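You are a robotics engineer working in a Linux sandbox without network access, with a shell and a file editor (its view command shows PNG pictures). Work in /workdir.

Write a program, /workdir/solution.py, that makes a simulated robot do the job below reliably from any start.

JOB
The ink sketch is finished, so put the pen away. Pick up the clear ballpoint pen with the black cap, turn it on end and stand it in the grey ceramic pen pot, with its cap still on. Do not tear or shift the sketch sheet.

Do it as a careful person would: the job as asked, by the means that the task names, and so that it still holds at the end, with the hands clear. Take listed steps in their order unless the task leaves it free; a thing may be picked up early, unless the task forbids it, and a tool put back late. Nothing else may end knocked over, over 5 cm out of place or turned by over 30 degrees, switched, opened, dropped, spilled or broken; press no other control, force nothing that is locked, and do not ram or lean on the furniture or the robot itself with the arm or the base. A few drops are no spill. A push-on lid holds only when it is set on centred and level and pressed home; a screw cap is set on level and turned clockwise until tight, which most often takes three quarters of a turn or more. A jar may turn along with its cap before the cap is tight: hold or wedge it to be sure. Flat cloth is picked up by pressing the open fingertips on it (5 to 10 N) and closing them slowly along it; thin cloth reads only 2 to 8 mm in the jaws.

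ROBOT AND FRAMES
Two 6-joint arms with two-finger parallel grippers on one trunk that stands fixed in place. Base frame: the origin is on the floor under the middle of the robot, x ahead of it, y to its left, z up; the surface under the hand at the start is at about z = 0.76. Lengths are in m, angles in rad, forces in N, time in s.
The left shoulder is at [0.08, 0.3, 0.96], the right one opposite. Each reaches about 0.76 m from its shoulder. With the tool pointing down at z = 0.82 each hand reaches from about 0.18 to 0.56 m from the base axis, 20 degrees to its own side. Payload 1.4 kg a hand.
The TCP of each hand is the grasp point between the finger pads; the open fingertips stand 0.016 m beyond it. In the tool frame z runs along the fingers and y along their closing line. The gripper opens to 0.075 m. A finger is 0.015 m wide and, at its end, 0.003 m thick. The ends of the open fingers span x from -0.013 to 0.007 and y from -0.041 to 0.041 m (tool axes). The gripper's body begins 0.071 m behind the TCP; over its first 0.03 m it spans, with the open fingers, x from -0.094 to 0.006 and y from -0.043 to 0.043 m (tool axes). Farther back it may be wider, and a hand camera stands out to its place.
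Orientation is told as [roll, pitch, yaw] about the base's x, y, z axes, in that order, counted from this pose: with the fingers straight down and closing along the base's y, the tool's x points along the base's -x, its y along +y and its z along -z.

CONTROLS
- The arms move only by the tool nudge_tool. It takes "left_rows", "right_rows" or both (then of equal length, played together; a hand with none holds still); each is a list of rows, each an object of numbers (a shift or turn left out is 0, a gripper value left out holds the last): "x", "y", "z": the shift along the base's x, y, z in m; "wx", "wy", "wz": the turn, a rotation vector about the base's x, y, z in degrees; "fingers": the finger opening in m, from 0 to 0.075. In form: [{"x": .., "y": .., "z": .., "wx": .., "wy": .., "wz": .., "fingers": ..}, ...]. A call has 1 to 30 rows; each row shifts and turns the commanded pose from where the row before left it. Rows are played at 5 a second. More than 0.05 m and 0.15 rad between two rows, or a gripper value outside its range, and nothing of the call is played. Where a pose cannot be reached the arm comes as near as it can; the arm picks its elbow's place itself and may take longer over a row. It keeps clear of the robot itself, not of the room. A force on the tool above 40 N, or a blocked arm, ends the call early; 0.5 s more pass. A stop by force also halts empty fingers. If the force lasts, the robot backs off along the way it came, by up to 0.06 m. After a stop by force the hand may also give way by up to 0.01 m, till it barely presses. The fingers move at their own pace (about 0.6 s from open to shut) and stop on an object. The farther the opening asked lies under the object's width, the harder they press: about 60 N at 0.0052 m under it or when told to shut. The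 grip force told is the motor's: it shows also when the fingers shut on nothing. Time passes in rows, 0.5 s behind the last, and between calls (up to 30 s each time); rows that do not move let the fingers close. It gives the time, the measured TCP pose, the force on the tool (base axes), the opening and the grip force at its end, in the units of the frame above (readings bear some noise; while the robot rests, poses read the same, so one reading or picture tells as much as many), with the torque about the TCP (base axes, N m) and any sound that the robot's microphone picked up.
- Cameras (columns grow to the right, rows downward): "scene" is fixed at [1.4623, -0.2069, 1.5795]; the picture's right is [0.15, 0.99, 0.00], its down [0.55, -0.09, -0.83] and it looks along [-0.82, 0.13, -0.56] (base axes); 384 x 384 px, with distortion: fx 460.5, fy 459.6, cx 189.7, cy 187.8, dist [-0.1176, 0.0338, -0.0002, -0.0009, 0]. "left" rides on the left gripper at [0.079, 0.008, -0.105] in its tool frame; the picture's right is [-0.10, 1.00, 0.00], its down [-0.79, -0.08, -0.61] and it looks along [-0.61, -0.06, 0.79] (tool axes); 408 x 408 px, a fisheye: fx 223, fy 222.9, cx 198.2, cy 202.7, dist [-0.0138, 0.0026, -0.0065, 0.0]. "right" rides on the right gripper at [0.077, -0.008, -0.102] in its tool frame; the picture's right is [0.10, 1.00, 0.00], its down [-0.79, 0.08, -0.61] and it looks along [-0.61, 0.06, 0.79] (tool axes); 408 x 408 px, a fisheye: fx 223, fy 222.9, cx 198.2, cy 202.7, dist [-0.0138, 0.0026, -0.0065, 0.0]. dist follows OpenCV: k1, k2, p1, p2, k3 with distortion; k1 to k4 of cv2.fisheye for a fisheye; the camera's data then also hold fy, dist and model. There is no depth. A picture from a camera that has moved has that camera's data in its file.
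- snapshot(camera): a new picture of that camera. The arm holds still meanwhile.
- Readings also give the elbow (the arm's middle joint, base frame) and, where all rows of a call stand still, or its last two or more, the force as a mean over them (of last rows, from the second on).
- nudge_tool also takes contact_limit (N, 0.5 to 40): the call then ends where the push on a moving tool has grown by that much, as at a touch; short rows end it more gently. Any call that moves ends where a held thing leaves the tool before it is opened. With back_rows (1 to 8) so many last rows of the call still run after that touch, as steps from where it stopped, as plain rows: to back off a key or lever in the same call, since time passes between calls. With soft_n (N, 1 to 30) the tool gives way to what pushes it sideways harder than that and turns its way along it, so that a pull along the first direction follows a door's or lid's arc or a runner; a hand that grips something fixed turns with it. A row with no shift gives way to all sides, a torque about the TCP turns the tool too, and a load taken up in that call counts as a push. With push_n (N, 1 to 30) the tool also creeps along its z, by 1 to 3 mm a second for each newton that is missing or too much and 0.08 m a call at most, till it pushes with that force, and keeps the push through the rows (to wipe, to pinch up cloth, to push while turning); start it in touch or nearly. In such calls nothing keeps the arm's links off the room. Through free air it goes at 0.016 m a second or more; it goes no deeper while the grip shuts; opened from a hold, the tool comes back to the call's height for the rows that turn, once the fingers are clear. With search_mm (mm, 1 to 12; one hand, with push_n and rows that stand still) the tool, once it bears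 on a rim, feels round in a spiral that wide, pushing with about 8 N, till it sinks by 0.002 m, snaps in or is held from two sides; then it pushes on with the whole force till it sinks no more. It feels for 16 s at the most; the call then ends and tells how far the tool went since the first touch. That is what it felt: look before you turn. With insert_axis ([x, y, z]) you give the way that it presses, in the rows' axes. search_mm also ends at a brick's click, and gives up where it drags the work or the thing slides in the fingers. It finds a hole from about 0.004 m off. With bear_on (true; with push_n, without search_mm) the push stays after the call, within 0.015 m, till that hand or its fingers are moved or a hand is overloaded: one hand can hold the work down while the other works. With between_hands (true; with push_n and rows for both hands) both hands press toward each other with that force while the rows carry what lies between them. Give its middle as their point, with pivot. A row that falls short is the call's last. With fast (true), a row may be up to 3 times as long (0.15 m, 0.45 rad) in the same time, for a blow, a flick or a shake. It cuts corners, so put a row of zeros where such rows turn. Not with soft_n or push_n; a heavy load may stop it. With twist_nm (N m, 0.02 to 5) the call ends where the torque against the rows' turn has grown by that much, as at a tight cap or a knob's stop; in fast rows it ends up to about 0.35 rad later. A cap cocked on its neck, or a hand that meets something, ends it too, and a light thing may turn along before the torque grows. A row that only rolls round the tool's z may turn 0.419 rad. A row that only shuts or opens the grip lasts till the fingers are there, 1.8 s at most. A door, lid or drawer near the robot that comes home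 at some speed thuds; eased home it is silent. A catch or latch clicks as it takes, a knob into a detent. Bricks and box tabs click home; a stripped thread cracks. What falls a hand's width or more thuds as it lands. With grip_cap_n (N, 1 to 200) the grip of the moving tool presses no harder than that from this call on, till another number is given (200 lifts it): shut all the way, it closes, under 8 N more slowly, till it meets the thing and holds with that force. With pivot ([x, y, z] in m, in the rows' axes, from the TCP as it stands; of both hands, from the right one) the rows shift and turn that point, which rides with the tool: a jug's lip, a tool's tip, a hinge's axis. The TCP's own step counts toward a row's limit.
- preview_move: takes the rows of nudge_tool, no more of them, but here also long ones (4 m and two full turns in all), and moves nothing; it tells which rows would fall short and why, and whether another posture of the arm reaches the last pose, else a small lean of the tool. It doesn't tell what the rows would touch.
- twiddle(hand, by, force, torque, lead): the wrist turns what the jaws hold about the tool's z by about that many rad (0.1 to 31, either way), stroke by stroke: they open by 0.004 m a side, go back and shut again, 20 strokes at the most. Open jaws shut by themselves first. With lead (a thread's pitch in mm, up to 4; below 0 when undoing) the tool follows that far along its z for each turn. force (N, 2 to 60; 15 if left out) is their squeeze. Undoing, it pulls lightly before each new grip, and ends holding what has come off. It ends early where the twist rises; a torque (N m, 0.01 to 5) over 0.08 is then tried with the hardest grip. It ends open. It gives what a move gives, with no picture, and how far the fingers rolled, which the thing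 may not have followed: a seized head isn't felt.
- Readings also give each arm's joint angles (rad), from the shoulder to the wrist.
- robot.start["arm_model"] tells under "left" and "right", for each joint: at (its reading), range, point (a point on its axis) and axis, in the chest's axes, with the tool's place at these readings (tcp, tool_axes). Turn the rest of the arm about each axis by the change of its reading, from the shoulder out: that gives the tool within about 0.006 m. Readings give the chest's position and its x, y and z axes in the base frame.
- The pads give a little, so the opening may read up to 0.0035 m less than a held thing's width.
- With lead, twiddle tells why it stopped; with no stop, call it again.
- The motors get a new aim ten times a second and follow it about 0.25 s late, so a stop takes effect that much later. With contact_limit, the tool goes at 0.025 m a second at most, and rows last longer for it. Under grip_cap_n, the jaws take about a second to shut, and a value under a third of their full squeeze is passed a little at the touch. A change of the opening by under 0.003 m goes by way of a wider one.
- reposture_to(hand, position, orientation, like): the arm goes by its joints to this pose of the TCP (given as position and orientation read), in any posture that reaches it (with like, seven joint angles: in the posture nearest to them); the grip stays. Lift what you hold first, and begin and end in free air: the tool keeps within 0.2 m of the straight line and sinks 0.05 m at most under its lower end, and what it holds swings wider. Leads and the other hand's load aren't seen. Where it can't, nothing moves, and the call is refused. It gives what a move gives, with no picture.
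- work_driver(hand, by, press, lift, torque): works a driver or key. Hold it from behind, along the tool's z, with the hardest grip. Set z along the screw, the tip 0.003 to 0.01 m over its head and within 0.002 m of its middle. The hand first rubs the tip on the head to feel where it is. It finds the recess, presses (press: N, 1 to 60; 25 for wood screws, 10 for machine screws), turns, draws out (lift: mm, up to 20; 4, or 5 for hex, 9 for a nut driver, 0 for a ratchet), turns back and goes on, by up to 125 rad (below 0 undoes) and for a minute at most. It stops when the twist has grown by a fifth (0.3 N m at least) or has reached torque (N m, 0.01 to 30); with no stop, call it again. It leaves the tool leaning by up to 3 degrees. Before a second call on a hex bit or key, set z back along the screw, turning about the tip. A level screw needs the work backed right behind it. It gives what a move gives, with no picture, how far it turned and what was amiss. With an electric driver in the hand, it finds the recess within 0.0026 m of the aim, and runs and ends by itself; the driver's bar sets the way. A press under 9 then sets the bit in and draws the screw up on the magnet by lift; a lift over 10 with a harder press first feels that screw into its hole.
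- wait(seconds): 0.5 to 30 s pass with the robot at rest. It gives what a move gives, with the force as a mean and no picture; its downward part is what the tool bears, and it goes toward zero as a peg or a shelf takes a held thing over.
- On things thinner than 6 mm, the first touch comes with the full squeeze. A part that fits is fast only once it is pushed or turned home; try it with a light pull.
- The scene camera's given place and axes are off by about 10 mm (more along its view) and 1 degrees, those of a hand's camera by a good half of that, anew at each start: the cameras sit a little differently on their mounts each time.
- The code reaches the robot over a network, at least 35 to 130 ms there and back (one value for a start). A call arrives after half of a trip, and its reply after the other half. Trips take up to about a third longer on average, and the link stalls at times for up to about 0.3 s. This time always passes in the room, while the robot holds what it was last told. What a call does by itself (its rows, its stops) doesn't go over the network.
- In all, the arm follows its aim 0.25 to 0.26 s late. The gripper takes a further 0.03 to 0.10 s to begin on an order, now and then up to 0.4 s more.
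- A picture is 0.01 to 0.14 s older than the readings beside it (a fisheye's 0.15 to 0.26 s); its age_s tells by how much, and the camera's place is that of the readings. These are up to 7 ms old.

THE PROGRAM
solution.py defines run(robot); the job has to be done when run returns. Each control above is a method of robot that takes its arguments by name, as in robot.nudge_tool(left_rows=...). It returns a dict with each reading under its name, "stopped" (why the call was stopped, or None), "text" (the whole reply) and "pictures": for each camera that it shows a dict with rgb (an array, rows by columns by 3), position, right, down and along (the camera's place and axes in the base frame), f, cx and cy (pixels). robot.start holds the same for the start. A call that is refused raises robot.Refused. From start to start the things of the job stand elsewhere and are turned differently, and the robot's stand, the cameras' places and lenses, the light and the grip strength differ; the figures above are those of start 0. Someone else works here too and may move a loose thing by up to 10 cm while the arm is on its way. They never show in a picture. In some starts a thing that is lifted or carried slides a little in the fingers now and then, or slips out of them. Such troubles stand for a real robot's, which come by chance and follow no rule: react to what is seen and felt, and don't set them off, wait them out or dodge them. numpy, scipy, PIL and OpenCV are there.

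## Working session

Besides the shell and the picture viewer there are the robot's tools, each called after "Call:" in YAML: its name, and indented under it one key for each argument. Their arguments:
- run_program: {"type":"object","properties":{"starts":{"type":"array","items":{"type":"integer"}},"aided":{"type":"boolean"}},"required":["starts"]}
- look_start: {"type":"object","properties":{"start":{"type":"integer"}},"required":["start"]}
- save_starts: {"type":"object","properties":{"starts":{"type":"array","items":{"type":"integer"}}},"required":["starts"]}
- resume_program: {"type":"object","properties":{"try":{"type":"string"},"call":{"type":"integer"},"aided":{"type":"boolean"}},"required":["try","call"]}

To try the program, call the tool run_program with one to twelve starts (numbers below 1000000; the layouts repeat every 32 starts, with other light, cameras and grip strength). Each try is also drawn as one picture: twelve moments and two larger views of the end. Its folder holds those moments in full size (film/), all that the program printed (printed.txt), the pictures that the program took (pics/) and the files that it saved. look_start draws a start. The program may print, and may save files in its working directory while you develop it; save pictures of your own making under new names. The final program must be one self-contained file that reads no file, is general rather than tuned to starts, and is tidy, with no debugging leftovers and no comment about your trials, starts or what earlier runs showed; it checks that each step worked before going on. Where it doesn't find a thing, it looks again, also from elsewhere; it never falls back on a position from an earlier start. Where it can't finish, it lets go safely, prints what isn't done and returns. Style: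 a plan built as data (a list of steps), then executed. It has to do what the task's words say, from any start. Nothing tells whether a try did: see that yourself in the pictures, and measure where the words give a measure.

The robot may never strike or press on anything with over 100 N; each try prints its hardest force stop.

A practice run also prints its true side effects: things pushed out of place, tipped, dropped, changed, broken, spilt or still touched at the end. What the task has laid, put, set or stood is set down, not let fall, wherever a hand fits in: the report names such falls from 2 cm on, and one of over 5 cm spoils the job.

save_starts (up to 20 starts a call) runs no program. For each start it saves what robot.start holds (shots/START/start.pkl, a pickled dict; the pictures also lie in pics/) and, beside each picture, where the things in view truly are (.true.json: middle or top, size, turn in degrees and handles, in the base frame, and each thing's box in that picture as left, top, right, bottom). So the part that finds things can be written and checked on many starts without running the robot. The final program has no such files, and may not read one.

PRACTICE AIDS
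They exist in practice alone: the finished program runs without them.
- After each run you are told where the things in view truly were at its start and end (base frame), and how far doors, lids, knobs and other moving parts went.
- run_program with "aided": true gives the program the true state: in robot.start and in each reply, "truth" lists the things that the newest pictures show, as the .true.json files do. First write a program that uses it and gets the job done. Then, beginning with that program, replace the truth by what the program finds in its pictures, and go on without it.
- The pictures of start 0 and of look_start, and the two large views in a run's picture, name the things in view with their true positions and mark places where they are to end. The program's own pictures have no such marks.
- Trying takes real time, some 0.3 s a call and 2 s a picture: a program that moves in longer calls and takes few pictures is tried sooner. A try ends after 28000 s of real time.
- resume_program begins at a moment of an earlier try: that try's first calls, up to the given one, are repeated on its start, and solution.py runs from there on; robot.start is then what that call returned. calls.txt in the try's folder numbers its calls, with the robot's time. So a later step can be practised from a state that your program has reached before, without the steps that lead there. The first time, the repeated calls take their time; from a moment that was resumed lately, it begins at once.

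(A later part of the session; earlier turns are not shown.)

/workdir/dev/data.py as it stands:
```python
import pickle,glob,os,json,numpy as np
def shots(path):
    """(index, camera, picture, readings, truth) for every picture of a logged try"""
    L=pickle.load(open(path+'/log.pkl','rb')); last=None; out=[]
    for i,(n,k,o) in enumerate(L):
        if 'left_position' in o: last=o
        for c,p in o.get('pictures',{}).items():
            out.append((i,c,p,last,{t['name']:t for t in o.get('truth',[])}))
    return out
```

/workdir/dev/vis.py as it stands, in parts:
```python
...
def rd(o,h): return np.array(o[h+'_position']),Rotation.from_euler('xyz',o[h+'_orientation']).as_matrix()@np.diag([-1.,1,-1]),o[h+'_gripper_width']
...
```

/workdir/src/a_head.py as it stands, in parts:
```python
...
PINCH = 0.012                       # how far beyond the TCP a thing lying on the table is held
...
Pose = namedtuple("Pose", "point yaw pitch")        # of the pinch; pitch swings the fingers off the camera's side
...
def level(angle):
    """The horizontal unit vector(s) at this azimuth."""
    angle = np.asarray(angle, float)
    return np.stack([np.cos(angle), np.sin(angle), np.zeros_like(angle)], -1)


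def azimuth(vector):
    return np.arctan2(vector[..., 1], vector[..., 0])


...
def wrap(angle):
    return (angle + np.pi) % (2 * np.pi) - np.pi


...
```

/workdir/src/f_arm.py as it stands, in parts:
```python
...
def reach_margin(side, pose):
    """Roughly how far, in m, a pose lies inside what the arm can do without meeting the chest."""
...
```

Call:
run_program:
  starts: [0,1,2,5]
  aided: true

```text
start 0: the program ran to its end; ended at 148 s after 117 calls; force stops 0; side effects: pen is still touched; picture: runs/008_start0/film.png
truly, at the start (base frame, m): ballpoint pen middle [0.512, 0.141, 0.765], turned -51.0 degrees; pen pot middle [0.665, -0.274, 0.805], turned 172.0 degrees; model stand middle [0.519, 0.639, 0.43], turned 0.0 degrees; curtain ring middle [0.405, 0.435, 0.839], slid to 0.0 (shut 0.0, open -0.15); curtain ring middle [0.345, 0.435, 0.839], slid to -0.0 (shut 0.0, open -0.094); curtain ring middle [0.485, 0.435, 0.839], slid to 0.0 (shut 0.0, open -0.226); pen cap middle [0.484, 0.207, 0.766], turned -50.0 degrees; curtain ring middle [0.303, 0.435, 0.839], slid to -0.0 (shut 0.0, open -0.056); block magnet middle [0.46, 0.19, 0.763], turned 3.0 degrees; curtain ring middle [0.26, 0.435, 0.839], slid to -0.0 (shut 0.0, open -0.017); wing nut middle [0.333, -0.12, 0.816], turned 0.0 degrees; washer middle [0.333, -0.12, 0.804], turned 0.0 degrees; washer middle [0.333, -0.12, 0.802], turned 0.0 degrees; hex lock nut middle [0.333, -0.12, 0.797], turned 0.0 degrees; block magnet middle [0.464, -0.137, 0.763], turned 24.0 degrees; curtain ring middle [0.646, 0.435, 0.839], slid to 0.0 (shut 0.0, open -0.379)
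truly, at the end (base frame, m): ballpoint pen middle [0.412, -0.075, 0.916], turned -66.0 degrees; pen pot middle [0.665, -0.274, 0.805], turned 172.0 degrees; model stand middle [0.519, 0.639, 0.43], turned 0.0 degrees; pen cap middle [0.391, -0.007, 0.928], turned -66.0 degrees; wing nut middle [0.333, -0.12, 0.816], turned 0.0 degrees; washer middle [0.333, -0.12, 0.804], turned 0.0 degrees; washer middle [0.333, -0.12, 0.802], turned 0.0 degrees; hex lock nut middle [0.333, -0.12, 0.797], turned 0.0 degrees; block magnet middle [0.458, 0.031, 0.763], turned 76.0 degrees; block magnet middle [0.464, -0.137, 0.763], turned 24.0 degrees; sketch sheet middle [0.575, 0.025, 0.76], its own corners [[0.461, -0.15, 0.76], [0.7, -0.15, 0.76], [0.7, 0.2, 0.76], [0.45, 0.2, 0.76]], 100% lying open; curtain ring middle [0.485, 0.435, 0.839], slid to 0.0 (shut 0.0, open -0.226); curtain ring middle [0.568, 0.435, 0.839], slid to 0.0 (shut 0.0, open -0.305); push pin middle [0.696, -0.145, 0.773], turned 0.0 degrees; curtain ring middle [0.646, 0.435, 0.839], slid to 0.0 (shut 0.0, open -0.379); pebble middle [0.495, 0.665, 0.917], turned 40.0 degrees
truly, parts that move: curtain ring slides from 0 (shut) to -150 (open) mm: 0 at the start, 0 to 0 on the way, 0 at the end; curtain ring slides from 0 (shut) to -94 (open) mm: -0 at the start, -0 to -0 on the way, -0 at the end; curtain ring slides from 0 (shut) to -226 (open) mm: 0 at the start, 0 to 0 on the way, 0 at the end; curtain ring slides from 0 (shut) to -56 (open) mm: -0 at the start, -0 to -0 on the way, -0 at the end; curtain ring slides from 0 (shut) to -17 (open) mm: -0 at the start, -0 to -0 on the way, -0 at the end; curtain ring slides from 0 (shut) to -379 (open) mm: 0 at the start, 0 to 0 on the way, 0 at the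 end; curtain ring slides from 0 (shut) to -305 (open) mm: 0 at the start, 0 to 0 on the way, 0 at the end; model turntable turns from 0 (shut) to 90 (open) degrees: 0 at the start, 0 to 0 on the way, 0 at the end
setback: the right hand did not get where it was sent
setback: the right hand did not get where it was sent
setback: the right hand did not get where it was sent
setback: the right hand did not get where it was sent
setback: the right hand did not get where it was sent
setback: the right hand did not get where it was sent
setback: the right hand did not get where it was sent
setback: the right hand did not get where it was sent
setback: the right hand did not get where it was sent
setback: the right hand did not get where it was sent

start 1: the program ran to its end; ended at 197 s after 163 calls; force stops 0; side effects: none; picture: runs/008_start1/film.png
truly, at the start (base frame, m): ballpoint pen middle [0.462, 0.141, 0.765], turned -51.0 degrees; pen pot middle [0.482, -0.262, 0.805], turned -88.0 degrees; model stand middle [0.469, 0.639, 0.43], turned 0.0 degrees; curtain ring middle [0.355, 0.435, 0.839], slid to 0.0 (shut 0.0, open -0.15); curtain ring middle [0.435, 0.435, 0.839], slid to 0.0 (shut 0.0, open -0.226); pen cap middle [0.434, 0.207, 0.766], turned -50.0 degrees; block magnet middle [0.41, 0.19, 0.763], turned 3.0 degrees; curtain ring middle [0.295, 0.435, 0.839], slid to -0.0 (shut 0.0, open -0.094); curtain ring middle [0.253, 0.435, 0.839], slid to -0.0 (shut 0.0, open -0.056); block magnet middle [0.414, -0.137, 0.763], turned 24.0 degrees; wing nut middle [0.283, -0.12, 0.816], turned 0.0 degrees; washer middle [0.283, -0.12, 0.804], turned 0.0 degrees; washer middle [0.283, -0.12, 0.802], turned 0.0 degrees; hex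 lock nut middle [0.283, -0.12, 0.797], turned 0.0 degrees; curtain ring middle [0.596, 0.435, 0.839], slid to 0.0 (shut 0.0, open -0.379); push pin middle [0.645, 0.197, 0.773], turned 0.0 degrees
truly, at the end (base frame, m): ballpoint pen middle [0.471, -0.261, 0.826], turned 98.0 degrees; pen pot middle [0.482, -0.262, 0.805], turned -88.0 degrees; model stand middle [0.469, 0.639, 0.43], turned 0.0 degrees; pen cap middle [0.433, -0.255, 0.886], turned 98.0 degrees; curtain ring middle [0.435, 0.435, 0.839], slid to 0.0 (shut 0.0, open -0.226); curtain ring middle [0.518, 0.435, 0.839], slid to 0.0 (shut 0.0, open -0.305); wing nut middle [0.283, -0.12, 0.816], turned 0.0 degrees; block magnet middle [0.41, 0.19, 0.763], turned 3.0 degrees; washer middle [0.283, -0.12, 0.804], turned 0.0 degrees; washer middle [0.283, -0.12, 0.802], turned 0.0 degrees; hex lock nut middle [0.283, -0.12, 0.797], turned 0.0 degrees; block magnet middle [0.414, -0.137, 0.763], turned 24.0 degrees; block magnet middle [0.408, 0.031, 0.763], turned 76.0 degrees; plaster wedge middle [0.664, 0.552, 0.897], turned 15.0 degrees; push pin middle [0.645, 0.197, 0.773], turned 0.0 degrees; bud vase middle [0.61, 0.64, 0.935], turned 0.0 degrees
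truly, parts that move: curtain ring slides from 0 (shut) to -150 (open) mm: 0 at the start, 0 to 0 on the way, 0 at the end; curtain ring slides from 0 (shut) to -226 (open) mm: 0 at the start, 0 to 0 on the way, 0 at the end; curtain ring slides from 0 (shut) to -94 (open) mm: -0 at the start, -0 to -0 on the way, -0 at the end; curtain ring slides from 0 (shut) to -56 (open) mm: -0 at the start, -0 to -0 on the way, -0 at the end; curtain ring slides from 0 (shut) to -379 (open) mm: 0 at the start, 0 to 0 on the way, 0 at the end; model turntable turns from 0 (shut) to 90 (open) degrees: 0 at the start, 0 to 0 on the way, 0 at the end; curtain ring slides from 0 (shut) to -305 (open) mm: 0 at the start, 0 to 0 on the way, 0 at the end; curtain ring slides from 0 (shut) to -439 (open) mm: 0 at the start, 0 to 0 on the way, 0 at the end
the pen stands in the pot

start 2: the program ran to its end; ended at 147 s after 119 calls; force stops 0; side effects: pen is still touched; picture: runs/008_start2/film.png
truly, at the start (base frame, m): ballpoint pen middle [0.562, 0.141, 0.765], turned -51.0 degrees; pen pot middle [0.721, -0.24, 0.805], turned 167.0 degrees; model stand middle [0.569, 0.639, 0.43], turned 0.0 degrees; curtain ring middle [0.395, 0.435, 0.839], slid to -0.0 (shut 0.0, open -0.094); curtain ring middle [0.353, 0.435, 0.839], slid to -0.0 (shut 0.0, open -0.056); curtain ring middle [0.455, 0.435, 0.839], slid to 0.0 (shut 0.0, open -0.15); curtain ring middle [0.31, 0.435, 0.839], slid to -0.0 (shut 0.0, open -0.017); wing nut middle [0.383, -0.12, 0.816], turned 0.0 degrees; curtain ring middle [0.535, 0.435, 0.839], slid to 0.0 (shut 0.0, open -0.226); washer middle [0.383, -0.12, 0.804], turned 0.0 degrees; washer middle [0.383, -0.12,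 0.802], turned 0.0 degrees; hex lock nut middle [0.383, -0.12, 0.797], turned 0.0 degrees; block magnet middle [0.51, 0.19, 0.763], turned 3.0 degrees; pen cap middle [0.534, 0.207, 0.766], turned -50.0 degrees; block magnet middle [0.514, -0.137, 0.763], turned 24.0 degrees; curtain ring middle [0.618, 0.435, 0.839], slid to 0.0 (shut 0.0, open -0.305)
truly, at the end (base frame, m): ballpoint pen middle [0.43, -0.014, 0.897], turned -42.0 degrees; pen pot middle [0.721, -0.24, 0.805], turned 167.0 degrees; model stand middle [0.569, 0.639, 0.43], turned 0.0 degrees; pen cap middle [0.387, 0.043, 0.899], turned -42.0 degrees; wing nut middle [0.383, -0.12, 0.816], turned 0.0 degrees; washer middle [0.383, -0.12, 0.804], turned 0.0 degrees; washer middle [0.383, -0.12, 0.802], turned 0.0 degrees; hex lock nut middle [0.383, -0.12, 0.797], turned 0.0 degrees; block magnet middle [0.508, 0.031, 0.763], turned 76.0 degrees; curtain ring middle [0.31, 0.435, 0.839], slid to -0.0 (shut 0.0, open -0.017); curtain ring middle [0.353, 0.435, 0.839], slid to -0.0 (shut 0.0, open -0.056); curtain ring middle [0.395, 0.435, 0.839], slid to -0.0 (shut 0.0, open -0.094); block magnet middle [0.514, -0.137, 0.763], turned 24.0 degrees; curtain ring middle [0.455, 0.435, 0.839], slid to 0.0 (shut 0.0, open -0.15); block magnet middle [0.51, 0.189, 0.763], turned 3.0 degrees; sketch sheet middle [0.625, 0.025, 0.76], its own corners [[0.511, -0.15, 0.76], [0.75, -0.15, 0.76], [0.75, 0.2, 0.76], [0.5, 0.2, 0.76]], 100% lying open
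truly, parts that move: curtain ring slides from 0 (shut) to -94 (open) mm: -0 at the start, -0 to -0 on the way, -0 at the end; curtain ring slides from 0 (shut) to -56 (open) mm: -0 at the start, -0 to -0 on the way, -0 at the end; curtain ring slides from 0 (shut) to -150 (open) mm: 0 at the start, 0 to 0 on the way, 0 at the end; curtain ring slides from 0 (shut) to -17 (open) mm: -0 at the start, -0 to -0 on the way, -0 at the end; curtain ring slides from 0 (shut) to -226 (open) mm: 0 at the start, 0 to 0 on the way, 0 at the end; curtain ring slides from 0 (shut) to -305 (open) mm: 0 at the start, 0 to 0 on the way, 0 at the end; model turntable turns from 0 (shut) to 90 (open) degrees: 0 at the start, 0 to 0 on the way, 0 at the end; curtain ring slides from 0 (shut) to -379 (open) mm: 0 at the start, 0 to 0 on the way, 0 at the end
setback: the right hand did not get where it was sent
setback: the right hand did not get where it was sent
setback: the right hand did not get where it was sent
setback: the right hand did not get where it was sent
setback: the right hand did not get where it was sent
setback: the right hand did not get where it was sent
setback: the right hand did not get where it was sent
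setback: the right hand did not get where it was sent
setback: the right hand did not get where it was sent
setback: the right hand did not get where it was sent

start 5: the program crashed; ended at 99 s after 77 calls; force stops 0; side effects: none; picture: runs/008_start5/film.png
truly, at the start (base frame, m): ballpoint pen middle [0.263, 0.391, 0.765], turned -6.0 degrees; pen pot middle [0.548, 0.016, 0.805], turned 26.0 degrees; model stand middle [-0.085, 0.748, 0.43], turned 45.0 degrees; sketch sheet middle [0.389, 0.354, 0.76], its own corners [[0.432, 0.149, 0.76], [0.601, 0.318, 0.76], [0.354, 0.566, 0.76], [0.177, 0.389, 0.76]], 100% lying open; block magnet middle [0.301, 0.275, 0.763], turned 121.0 degrees; block magnet middle [0.425, 0.16, 0.763], turned 69.0 degrees; push pin middle [0.595, 0.319, 0.773], turned 45.0 degrees; wing nut middle [0.32, 0.08, 0.816], turned 45.0 degrees; washer middle [0.32, 0.08, 0.804], turned 45.0 degrees; washer middle [0.32, 0.08, 0.802], turned 45.0 degrees; hex lock nut middle [0.32, 0.08, 0.797], turned 45.0 degrees; pen cap middle [0.196, 0.418, 0.766], turned -5.0 degrees; push pin middle [0.352, 0.56, 0.773], turned 45.0 degrees; push pin middle [0.574, 0.547, 0.769], turned -65.0 degrees; pin dish middle [0.573, 0.559, 0.767], turned 45.0 degrees; eraser middle [0.675, 0.463, 0.766], turned 115.0 degrees
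truly, at the end (base frame, m): ballpoint pen middle [0.464, 0.133, 0.765], turned 64.0 degrees; pen pot middle [0.548, 0.016, 0.805], turned 26.0 degrees; model stand middle [-0.085, 0.748, 0.43], turned 45.0 degrees; block magnet middle [0.425, 0.16, 0.763], turned 69.0 degrees; pen cap middle [0.432, 0.069, 0.765], turned 64.0 degrees; wing nut middle [0.32, 0.08, 0.816], turned 45.0 degrees; washer middle [0.32, 0.08, 0.804], turned 45.0 degrees; washer middle [0.32, 0.08, 0.802], turned 45.0 degrees; hex lock nut middle [0.32, 0.08, 0.797], turned 45.0 degrees; block magnet middle [0.301, 0.275, 0.763], turned 121.0 degrees; push pin middle [0.595, 0.319, 0.773], turned 45.0 degrees; sketch sheet middle [0.389, 0.354, 0.76], its own corners [[0.432, 0.149, 0.76], [0.601, 0.318, 0.76], [0.354, 0.566, 0.76], [0.177, 0.389, 0.76]], 100% lying open; block magnet middle [0.191, 0.388, 0.763], turned 48.0 degrees; eraser middle [0.675, 0.463, 0.766], turned 115.0 degrees; push pin middle [0.574, 0.547, 0.769], turned -65.0 degrees
truly, parts that move: desk lamp switch turns from -22 (shut) to 22 (open) degrees: -22 at the start, -22 to -22 on the way, -22 at the end; curtain ring slides from 0 (shut) to -226 (open) mm: 0 at the start, 0 to 0 on the way, -0 at the end; curtain ring slides from 0 (shut) to -305 (open) mm: 0 at the start, 0 to 0 on the way, 0 at the end; curtain ring slides from 0 (shut) to -379 (open) mm: 0 at the start, 0 to 0 on the way, 0 at the end
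setback: the pen does not lie as planned
Traceback (most recent call last):
  File "solution.py", line 924, in run
    job.carry_out(plan)
    ~~~~~~~~~~~~~^^^^^^
  File "solution.py", line 909, in carry_out
    getattr(self, step.action)(self.take_turn(step.side), **step.details)
    ~~~~~~~~~~~~~~~~~~~~~~~~~~^^^^^^^^^^^^^^^^^^^^^^^^^^^^^^^^^^^^^^^^^^^
  File "solution.py", line 789, in pick
    self.see_pen(hand, grip)
    ~~~~~~~~~~~~^^^^^^^^^^^^
  File "solution.py", line 780, in see_pen
    raise Setback("the pen does not lie as planned")
<run_path>.Setback: the pen does not lie as planned

During handling of the above exception, another exception occurred:

Traceback (most recent call last):
  File "solution.py", line 950, in run
    try: _run(r)
         ~~~~^^^
  File "solution.py", line 927, in run
    job.recover()
    ~~~~~~~~~~~^^
  File "solution.py", line 903, in recover
    hand.lift(0.1)
    ~~~~~~~~~^^^^^
  File "solution.py", line 536, in lift
    self.move(shifted(self.aim, height * UP), pace)
    ~~~~~~~~~^^^^^^^^^^^^^^^^^^^^^^^^^^^^^^^^^^^^^^
  File "solution.py", line 533, in move
    raise Setback(f"the {self.side} hand did not get where it was sent")
<run_path>.Setback: the left hand did not get where it was sent
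```

```bash
cd /workdir && cat > dev/calls.py <<'EOF'
import sys,pickle,numpy as np
sys.path.insert(0,'/workdir/dev')
from vis import *
L=pickle.load(open(f'/workdir/runs/{sys.argv[1]}/log.pkl','rb')); a,b=(int(sys.argv[2]),int(sys.argv[3])) if len(sys.argv)>2 else (0,999)
cmd={h:np.array(L[0][2][h+'_position']) for h in('left','right')}
for i,(n,k,o) in enumerate(L):
    if n=='nudge_tool':
        h='left' if 'left_rows' in k else 'right'; R=k[h+'_rows']
        cmd[h]=cmd[h]+np.array([[r.get(c,0) for c in 'xyz'] for r in R]).sum(0)
        t,A,w=rd(o,h); yaw=azimuth(A[:,1])-np.pi/2; pit=np.arctan2(A[:,2]@level(yaw),-A[2,2])
        if a<=i<=b: print(i,h[0],len(R),'t%.0f'%o['time'],'p',(t+PINCH*A[:,2]).round(4),'y%.0f p%.0f'%(np.degrees(wrap(yaw)),np.degrees(pit)),'err',((t-cmd[h])*1e3).round(1),'w',w,'F',o[h+'_force'],o['stopped'] or '', 'm%.3f'%reach_margin(h,Pose(t+PINCH*A[:,2],yaw,pit)), *[x for x in o['text'].split('\n') if 'short' in x or 'reach' in x or 'sound' in x or 'hear' in x])
        if o['stopped']: cmd[h]=t
    elif a<=i<=b and n!='start':
        T={t['name']:t for t in o.get('truth',[])}
        print(i,n,k,*[(T[x]['centre']) for x in('ballpoint pen','pen cap','pen pot') if x in T])
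EOF
cat runs/008_start0/notes.txt | head -32; python dev/calls.py 008_start0 60 104
```

```text
[12] pick: left hand
[12]    {'grip': Grip(to_tip=0.1, tip_side=False, lean=np.float64(0.3490658503988659))}
[16]   pen seen [0.502 0.176 0.765] -69 s 1.00 off [23. -2. 74.]
[20]   pen seen [0.498 0.175 0.765] -69 s 1.00 off [ 7.  1. 38.]
[24]   pen seen [0.5   0.174 0.765] -71 s 0.99 off [-1.  1. 19.]
[35]   table error 6.7
[36]   pen seen [0.496 0.18  0.765] -69 s 1.00 off [ 3. -5.  7.]
[44]   pen seen [0.497 0.18  0.765] -69 s 1.00 off [-2. -1.  7.]
[47] lay: left hand
[47]    {'place': Pen(mouth=array([ 0.368, -0.008,  0.765]), heading=np.float64(-1.0471975511965976), score=1.0)}
[68]   lay error 8.3
[71]   pen seen [ 0.378 -0.02   0.765] -60 s 1.00 off [-14.  13.  54.]
[71] pick: right hand
[71]    {'grip': Grip(to_tip=0.1, tip_side=True, lean=np.float64(0.3490658503988659))}
[77]   pen seen [0.377 0.002 0.765] -53 s 1.00 off [ -0. -23.  73.]
[81]   pen seen [0.377 0.006 0.765] -53 s 1.00 off [-0. -2. 36.]
[85]   pen seen [0.376 0.01  0.765] -53 s 1.00 off [ 2. -4. 19.]
[94]   table error 10.3
[95]   pen seen [0.378 0.009 0.765] -53 s 1.00 off [ 1. -3. 10.]
[103]   pen seen [0.378 0.009 0.765] -53 s 0.85 off [ 1. -1. 11.]
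[106] stand: right hand
[106]    {}
[108] setback: the right hand did not get where it was sent
[108] stand: right hand
[108]    {}
[109] setback: the right hand did not get where it was sent
[109] stand: right hand
[109]    {}
[110] setback: the right hand did not get where it was sent
[110] stand: right hand
[110]    {}
[111] setback: the right hand did not get where it was sent
60 l 2 t77 p [ 0.3834 -0.0332  0.775 ] y-60 p21 err [ 2.3 -2.5  6.9] w 0.0065 F [0.6, 0.4, 2.5]  m0.114
61 l 2 t78 p [ 0.3839 -0.0343  0.7747] y-60 p21 err [ 2.8 -3.6  8.6] w 0.0065 F [-0.1, 1.6, 2.4]  m0.114
62 l 2 t79 p [ 0.3848 -0.0354  0.7745] y-60 p21 err [ 3.7 -4.6 10.4] w 0.0065 F [1.1, 0.0, 3.1]  m0.114
63 l 2 t80 p [ 0.3855 -0.0358  0.7741] y-60 p22 err [ 4.3 -5.  11.9] w 0.0065 F [-0.4, 0.6, 3.3]  m0.114
64 l 2 t81 p [ 0.3863 -0.0368  0.7733] y-60 p22 err [ 5.1 -5.9 13.1] w 0.0065 F [0.3, 0.0, 4.1]  m0.114
65 l 2 t82 p [ 0.3866 -0.0365  0.7731] y-60 p22 err [ 5.4 -5.6 14.9] w 0.0065 F [-1.1, 1.0, 5.3]  m0.114
66 l 2 t83 p [ 0.3868 -0.0364  0.773 ] y-60 p22 err [ 5.6 -5.5 16.8] w 0.0065 F [-1.3, 1.5, 6.2]  m0.114
67 l 2 t84 p [ 0.3869 -0.0368  0.7731] y-60 p22 err [ 5.7 -5.9 18.9] w 0.0065 F [0.7, -1.3, 5.9]  m0.114
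68 l 2 t85 p [ 0.3867 -0.0371  0.7733] y-60 p22 err [ 5.5 -6.2 15.1] w 0.0065 F [0.0, -0.4, 5.2]  m0.114
69 l 3 t86 p [ 0.38   -0.0401  0.7729] y-61 p22 err [-1.  -9.2 14.7] w 0.0342 F [-2.9, 0.1, 6.0]  m0.115
70 l 9 t88 p [ 0.3772 -0.0289  0.8187] y-60 p19 err [-3.5  1.5 -9.3] w 0.0343 F [-0.2, 0.3, -1.8]  m0.103
71 snapshot {'camera': 'left'} [0.4, -0.042, 0.765] [0.363, 0.02, 0.765] [0.665, -0.274, 0.805]
72 l 6 t90 p [ 0.3789 -0.0313  0.9684] y-60 p20 err [-2.  -0.7 -1.6] w 0.0343 F [-2.6, 3.3, -3.7]  m0.041
73 l 14 t94 p [0.3205 0.3302 0.996 ] y-0 p11 err [ 0.6  0.1 -4. ] w 0.0343 F [1.0, -1.1, -1.7]  m0.034
74 r 23 t99 p [ 0.3893 -0.044   0.9032] y120 p-20 err [-1.6 -2.   3.2] w 0.075 F [-3.9, -5.0, -0.2]  m0.020
75 r 4 t100 p [ 0.3915 -0.0411  0.8409] y120 p-19 err [0.5 0.8 5.9] w 0.075 F [-0.8, 0.2, 1.0]  m0.045
76 r 3 t104 p [ 0.392  -0.0417  0.8385] y121 p-20 err [1.  0.2 3.5] w 0.0347 F [0.2, -0.2, 0.8]  m0.046
77 snapshot {'camera': 'right'} [0.4, -0.042, 0.765] [0.363, 0.02, 0.765] [0.665, -0.274, 0.805]
78 r 3 t105 p [ 0.3915 -0.0207  0.8378] y127 p-20 err [-0.9 -2.1  2.8] w 0.0347 F [-2.3, -2.9, 0.3]  m0.048
79 r 2 t106 p [ 0.393  -0.0184  0.8306] y127 p-19 err [0.6 0.1 5.6] w 0.0347 F [-1.0, -1.2, 1.5]  m0.049
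80 r 8 t108 p [ 0.3932 -0.0162  0.8014] y127 p-19 err [0.8 2.3 6.4] w 0.0347 F [-0.3, -0.2, 2.0]  m0.059
81 snapshot {'camera': 'right'} [0.4, -0.042, 0.765] [0.363, 0.02, 0.765] [0.665, -0.274, 0.805]
82 r 2 t110 p [ 0.3907 -0.0211  0.8024] y127 p-20 err [-1.5 -2.4 -6.2] w 0.0347 F [0.9, 0.5, -1.6]  m0.061
83 r 2 t110 p [ 0.3912 -0.0195  0.8048] y127 p-20 err [-1.2 -2.9 -3.8] w 0.0347 F [-1.6, -1.9, -2.3]  m0.059
84 r 8 t113 p [ 0.394  -0.0144  0.7841] y127 p-19 err [1.5 2.  5.5] w 0.0347 F [0.7, -0.7, 2.0]  m0.064
85 snapshot {'camera': 'right'} [0.4, -0.042, 0.765] [0.363, 0.02, 0.765] [0.665, -0.274, 0.805]
86 r 2 t114 p [ 0.3942 -0.0144  0.7829] y127 p-19 err [1.7 2.  6.3] w 0.0347 F [0.5, -0.2, 2.1]  m0.064
87 r 2 t115 p [ 0.3935 -0.0148  0.7802] y127 p-19 err [1.  1.6 5.6] w 0.0347 F [0.2, -1.0, 1.1]  m0.065
88 r 2 t116 p [ 0.3939 -0.0143  0.7779] y127 p-19 err [1.4 2.1 5.3] w 0.0347 F [0.7, -0.9, 1.2]  m0.066
89 r 2 t117 p [ 0.394  -0.0145  0.7761] y127 p-19 err [1.5 1.9 5.5] w 0.0347 F [1.4, 2.3, 0.9]  m0.066
90 r 2 t118 p [ 0.394  -0.0141  0.7753] y127 p-19 err [1.5 2.3 6.7] w 0.0347 F [-0.5, -1.0, 2.8]  m0.066
91 r 2 t119 p [ 0.3942 -0.0142  0.7753] y127 p-19 err [1.7 2.2 8.7] w 0.0347 F [0.2, 1.7, 2.4]  m0.067
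92 r 2 t120 p [ 0.3942 -0.0141  0.7752] y127 p-20 err [ 1.7  2.3 10.6] w 0.0347 F [-0.8, -1.2, 4.0]  m0.066
93 r 2 t121 p [ 0.3942 -0.0141  0.7752] y127 p-20 err [ 1.7  2.3 12.6] w 0.0348 F [-1.5, -2.2, 3.5]  m0.066
94 r 2 t122 p [ 0.3942 -0.0143  0.7753] y127 p-20 err [1.7 2.2 8.7] w 0.0347 F [-0.2, -1.4, 2.9]  m0.066
95 snapshot {'camera': 'right'} [0.4, -0.042, 0.765] [0.363, 0.02, 0.765] [0.665, -0.274, 0.805]
96 r 4 t123 p [ 0.3905 -0.0204  0.8005] y127 p-20 err [-1.8 -3.7 -6.3] w 0.0347 F [0.0, -0.2, -1.7]  m0.061
97 r 2 t124 p [ 0.3924 -0.015   0.8054] y127 p-20 err [ 0.3 -1.5 -1.4] w 0.0347 F [-0.8, -1.3, -0.3]  m0.057
98 r 8 t126 p [ 0.395  -0.011   0.7826] y128 p-20 err [2.7 2.3 5.8] w 0.0347 F [-0.5, 0.3, 1.7]  m0.063
99 r 2 t127 p [ 0.3943 -0.0116  0.7814] y128 p-20 err [2.  1.7 6.6] w 0.0347 F [-0.5, 0.2, 1.2]  m0.064
100 r 2 t128 p [ 0.3943 -0.0118  0.7783] y128 p-20 err [2.1 1.6 5.5] w 0.0347 F [0.1, -0.8, 0.8]  m0.065
101 r 2 t129 p [ 0.3943 -0.0122  0.7766] y127 p-20 err [2.1 1.2 5.3] w 0.0347 F [0.6, 0.6, 0.5]  m0.065
102 r 2 t130 p [ 0.3945 -0.0121  0.7756] y127 p-20 err [2.3 1.3 5.1] w 0.0347 F [-0.6, -0.7, 0.5]  m0.065
103 snapshot {'camera': 'right'} [0.4, -0.042, 0.765] [0.363, 0.02, 0.765] [0.665, -0.274, 0.805]
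104 r 3 t133 p [ 0.3932 -0.0132  0.7747] y128 p-20 err [1.  0.2 4.2] w 0.0066 F [-1.4, -1.6, 1.2]  m0.066
```

```bash
cd /workdir && cat runs/008_start5/notes.txt; python dev/calls.py 008_start5 55 104; cat runs/008_start1/notes.txt
```

```text
[12] pick: left hand
[12]    {'grip': Grip(to_tip=0.07, tip_side=False, lean=np.float64(-0.3490658503988659))}
[16]   pen seen [0.208 0.412 0.765] -25 s 1.00 off [-2. 12. 70.]
[20]   pen seen [0.212 0.413 0.765] -26 s 1.00 off [-1.  1. 33.]
[24]   pen seen [0.213 0.413 0.765] -26 s 1.00 off [-2. -0. 19.]
[35]   table error 8.1
[36]   pen seen [0.216 0.413 0.765] -26 s 1.00 off [-4. -0.  8.]
[43]   pen seen [0.216 0.414 0.765] -26 s 1.00 off [ 2. -1.  9.]
[46] lay: left hand
[46]    {'place': Pen(mouth=array([0.432, 0.088, 0.765]), heading=np.float64(1.0471975511965976), score=1.0)}
[67]   lay error 0.4
[70]   pen seen [0.434 0.089 0.765] 60 s 1.00 off [-5. -0. 55.]
[70] pick: left hand
[70]    {'grip': Grip(to_tip=0.1, tip_side=True, lean=np.float64(0.3490658503988659))}
[76] setback: the pen does not lie as planned
55 l 2 t74 p [0.4629 0.1383 0.7804] y60 p-19 err [2.7 1.7 4.4] w 0.0068 F [-1.1, 0.6, 1.6]  m0.059
56 l 2 t76 p [0.4631 0.1379 0.7795] y60 p-19 err [2.9 1.3 5.5] w 0.0068 F [-1.7, 0.7, 0.9]  m0.060
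57 l 2 t77 p [0.4629 0.1383 0.7764] y60 p-20 err [2.8 1.7 4.4] w 0.0068 F [-0.2, 1.3, 0.7]  m0.060
58 l 2 t78 p [0.4638 0.1381 0.7747] y60 p-19 err [3.6 1.5 4.7] w 0.0068 F [-0.2, -0.2, 1.4]  m0.061
59 l 2 t79 p [0.4634 0.1381 0.7721] y60 p-19 err [3.3 1.5 4.1] w 0.0068 F [-0.6, -0.3, 1.8]  m0.061
60 l 2 t80 p [0.4636 0.1379 0.7702] y60 p-19 err [3.4 1.3 4.2] w 0.0068 F [-0.4, -0.2, 1.1]  m0.062
61 l 2 t81 p [0.4636 0.1377 0.7686] y60 p-19 err [3.4 1.1 4.6] w 0.0068 F [-0.4, 0.4, 1.5]  m0.063
62 l 2 t82 p [0.4625 0.1382 0.7663] y60 p-19 err [2.4 1.6 4.3] w 0.0068 F [-0.5, 0.8, 1.3]  m0.064
63 l 2 t83 p [0.4627 0.1376 0.7661] y60 p-20 err [2.5 1.  6.1] w 0.0068 F [0.3, 0.3, 1.7]  m0.064
64 l 2 t84 p [0.4622 0.137  0.7655] y60 p-20 err [2.1 0.5 7.5] w 0.0068 F [-3.6, 1.0, 2.4]  m0.064
65 l 2 t85 p [0.4622 0.1366 0.7653] y60 p-20 err [2.1 0.1 9.3] w 0.0068 F [-2.8, 0.2, 2.9]  m0.064
66 l 2 t86 p [0.4622 0.1362 0.7653] y60 p-20 err [ 2.1 -0.3 11.3] w 0.0068 F [1.4, 0.7, 4.9]  m0.064
67 l 2 t87 p [0.4623 0.1363 0.7654] y60 p-20 err [ 2.2 -0.2  7.4] w 0.0068 F [-0.6, 0.5, 2.7]  m0.064
68 l 3 t88 p [0.4631 0.1362 0.7652] y60 p-20 err [ 2.9 -0.3  7.2] w 0.0338 F [-2.5, 1.5, 2.5]  m0.063
69 l 9 t91 p [0.4575 0.1373 0.8197] y60 p-21 err [-2.4  0.8 -8.4] w 0.0338 F [0.8, -0.5, -2.4]  m0.048
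70 snapshot {'camera': 'left'} [0.464, 0.133, 0.765] [0.432, 0.069, 0.765] [0.548, 0.016, 0.805]
71 l 4 t92 p [0.458  0.1377 0.8925] y60 p-21 err [-1.9  1.2 -7.6] w 0.0338 F [-2.8, 1.4, -3.0]  m0.019
72 l 17 t94 p [0.4584 0.1356 0.9034] y50 p-20 err [ 3.8 16.8  3.4] w 0.0338 F [-3.2, -0.3, -0.4]  m-0.003 left hand out of reach, approached as far as the arm can: row 3 (row 3: joint 4 at its end (1 is at the shoulder); short by 0.002 m and 0.105 rad)
73 l 17 t94 p [0.457  0.1359 0.9016] y48 p-20 err [14.4 31.   1.6] w 0.0338 F [-4.7, 1.1, -1.0]  m-0.003 left hand out of reach, approached as far as the arm can: row 1 (row 1: joint 4 at its end (1 is at the shoulder); short by 0.001 m and 0.07 rad)
74 l 4 t96 p [0.4585 0.1344 0.8383] y48 p-19 err [15.9 29.5  3.3] w 0.0338 F [-0.4, -0.3, 1.7]  m0.023
75 l 3 t97 p [0.4585 0.1344 0.8377] y48 p-19 err [15.9 29.5  2.7] w 0.0338 F [0.3, 0.7, 1.5]  m0.024
76 snapshot {'camera': 'left'} [0.464, 0.133, 0.765] [0.432, 0.069, 0.765] [0.548, 0.016, 0.805]
77 l 6 t99 p [0.4537 0.1359 0.8941] y48 p-20 err [ 11.4  31.  -40.9] w 0.0338 F [0.1, -0.2, -1.4]  m0.001 left hand out of reach, approached as far as the arm can: row 4 (row 4: joint 4 at its end (1 is at the shoulder); short by 0.011 m and 0.0 rad)
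[12] pick: left hand
[12]    {'grip': Grip(to_tip=0.1, tip_side=False, lean=np.float64(0.0))}
[16]   pen seen [0.438 0.188 0.765] -70 s 0.64 off [-20.  -3.  71.]
[20]   pen seen [0.441 0.191 0.765] -68 s 1.00 off [-2. -6. 35.]
[24]   pen seen [0.442 0.19  0.765] -68 s 1.00 off [-1.  1. 19.]
[39]   table error -0.8
[40]   pen seen [0.443 0.19  0.765] -68 s 1.00 off [-2.  1. -1.]
[47]   pen seen [0.443 0.189 0.765] -68 s 1.00 off [-0.  2. -0.]
[50] lay: left hand
[50]    {'place': Pen(mouth=array([0.32 , 0.024, 0.765]), heading=np.float64(-1.0471975511965976), score=1.0)}
[70]   lay error 2.3
[73]   pen seen [0.317 0.021 0.765] -59 s 1.00 off [ 1.  4. 57.]
[73] pick: right hand
[73]    {'grip': Grip(to_tip=0.1, tip_side=True, lean=np.float64(0.3490658503988659))}
[79]   pen seen [0.311 0.024 0.765] -57 s 1.00 off [ 6. -3. 72.]
[83]   pen seen [0.309 0.025 0.765] -57 s 1.00 off [ 2.  2. 36.]
[87]   pen seen [0.307 0.029 0.765] -58 s 1.00 off [ 4. -4. 20.]
[99]   table error 5.6
[100]   pen seen [0.309 0.026 0.765] -58 s 0.99 off [ 2. -2.  6.]
[108]   pen seen [0.308 0.027 0.765] -58 s 1.00 off [ 1. -2.  6.]
[111] stand: right hand
[111]    {}
[114]   pot seen [ 0.491 -0.263  0.856] s 0.88
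[118]   pot seen [ 0.489 -0.262  0.858] s 0.88
[139]   pot seen [ 0.487 -0.26   0.858] s 0.88
[139]   entry off [  2.  -2. -15.]
[154]   floor True [5. 0. 1.]
[158] confirm: right hand
[158]    {}
[162] park: right hand
[162]    {}
[163] the pen stands in the pot
```

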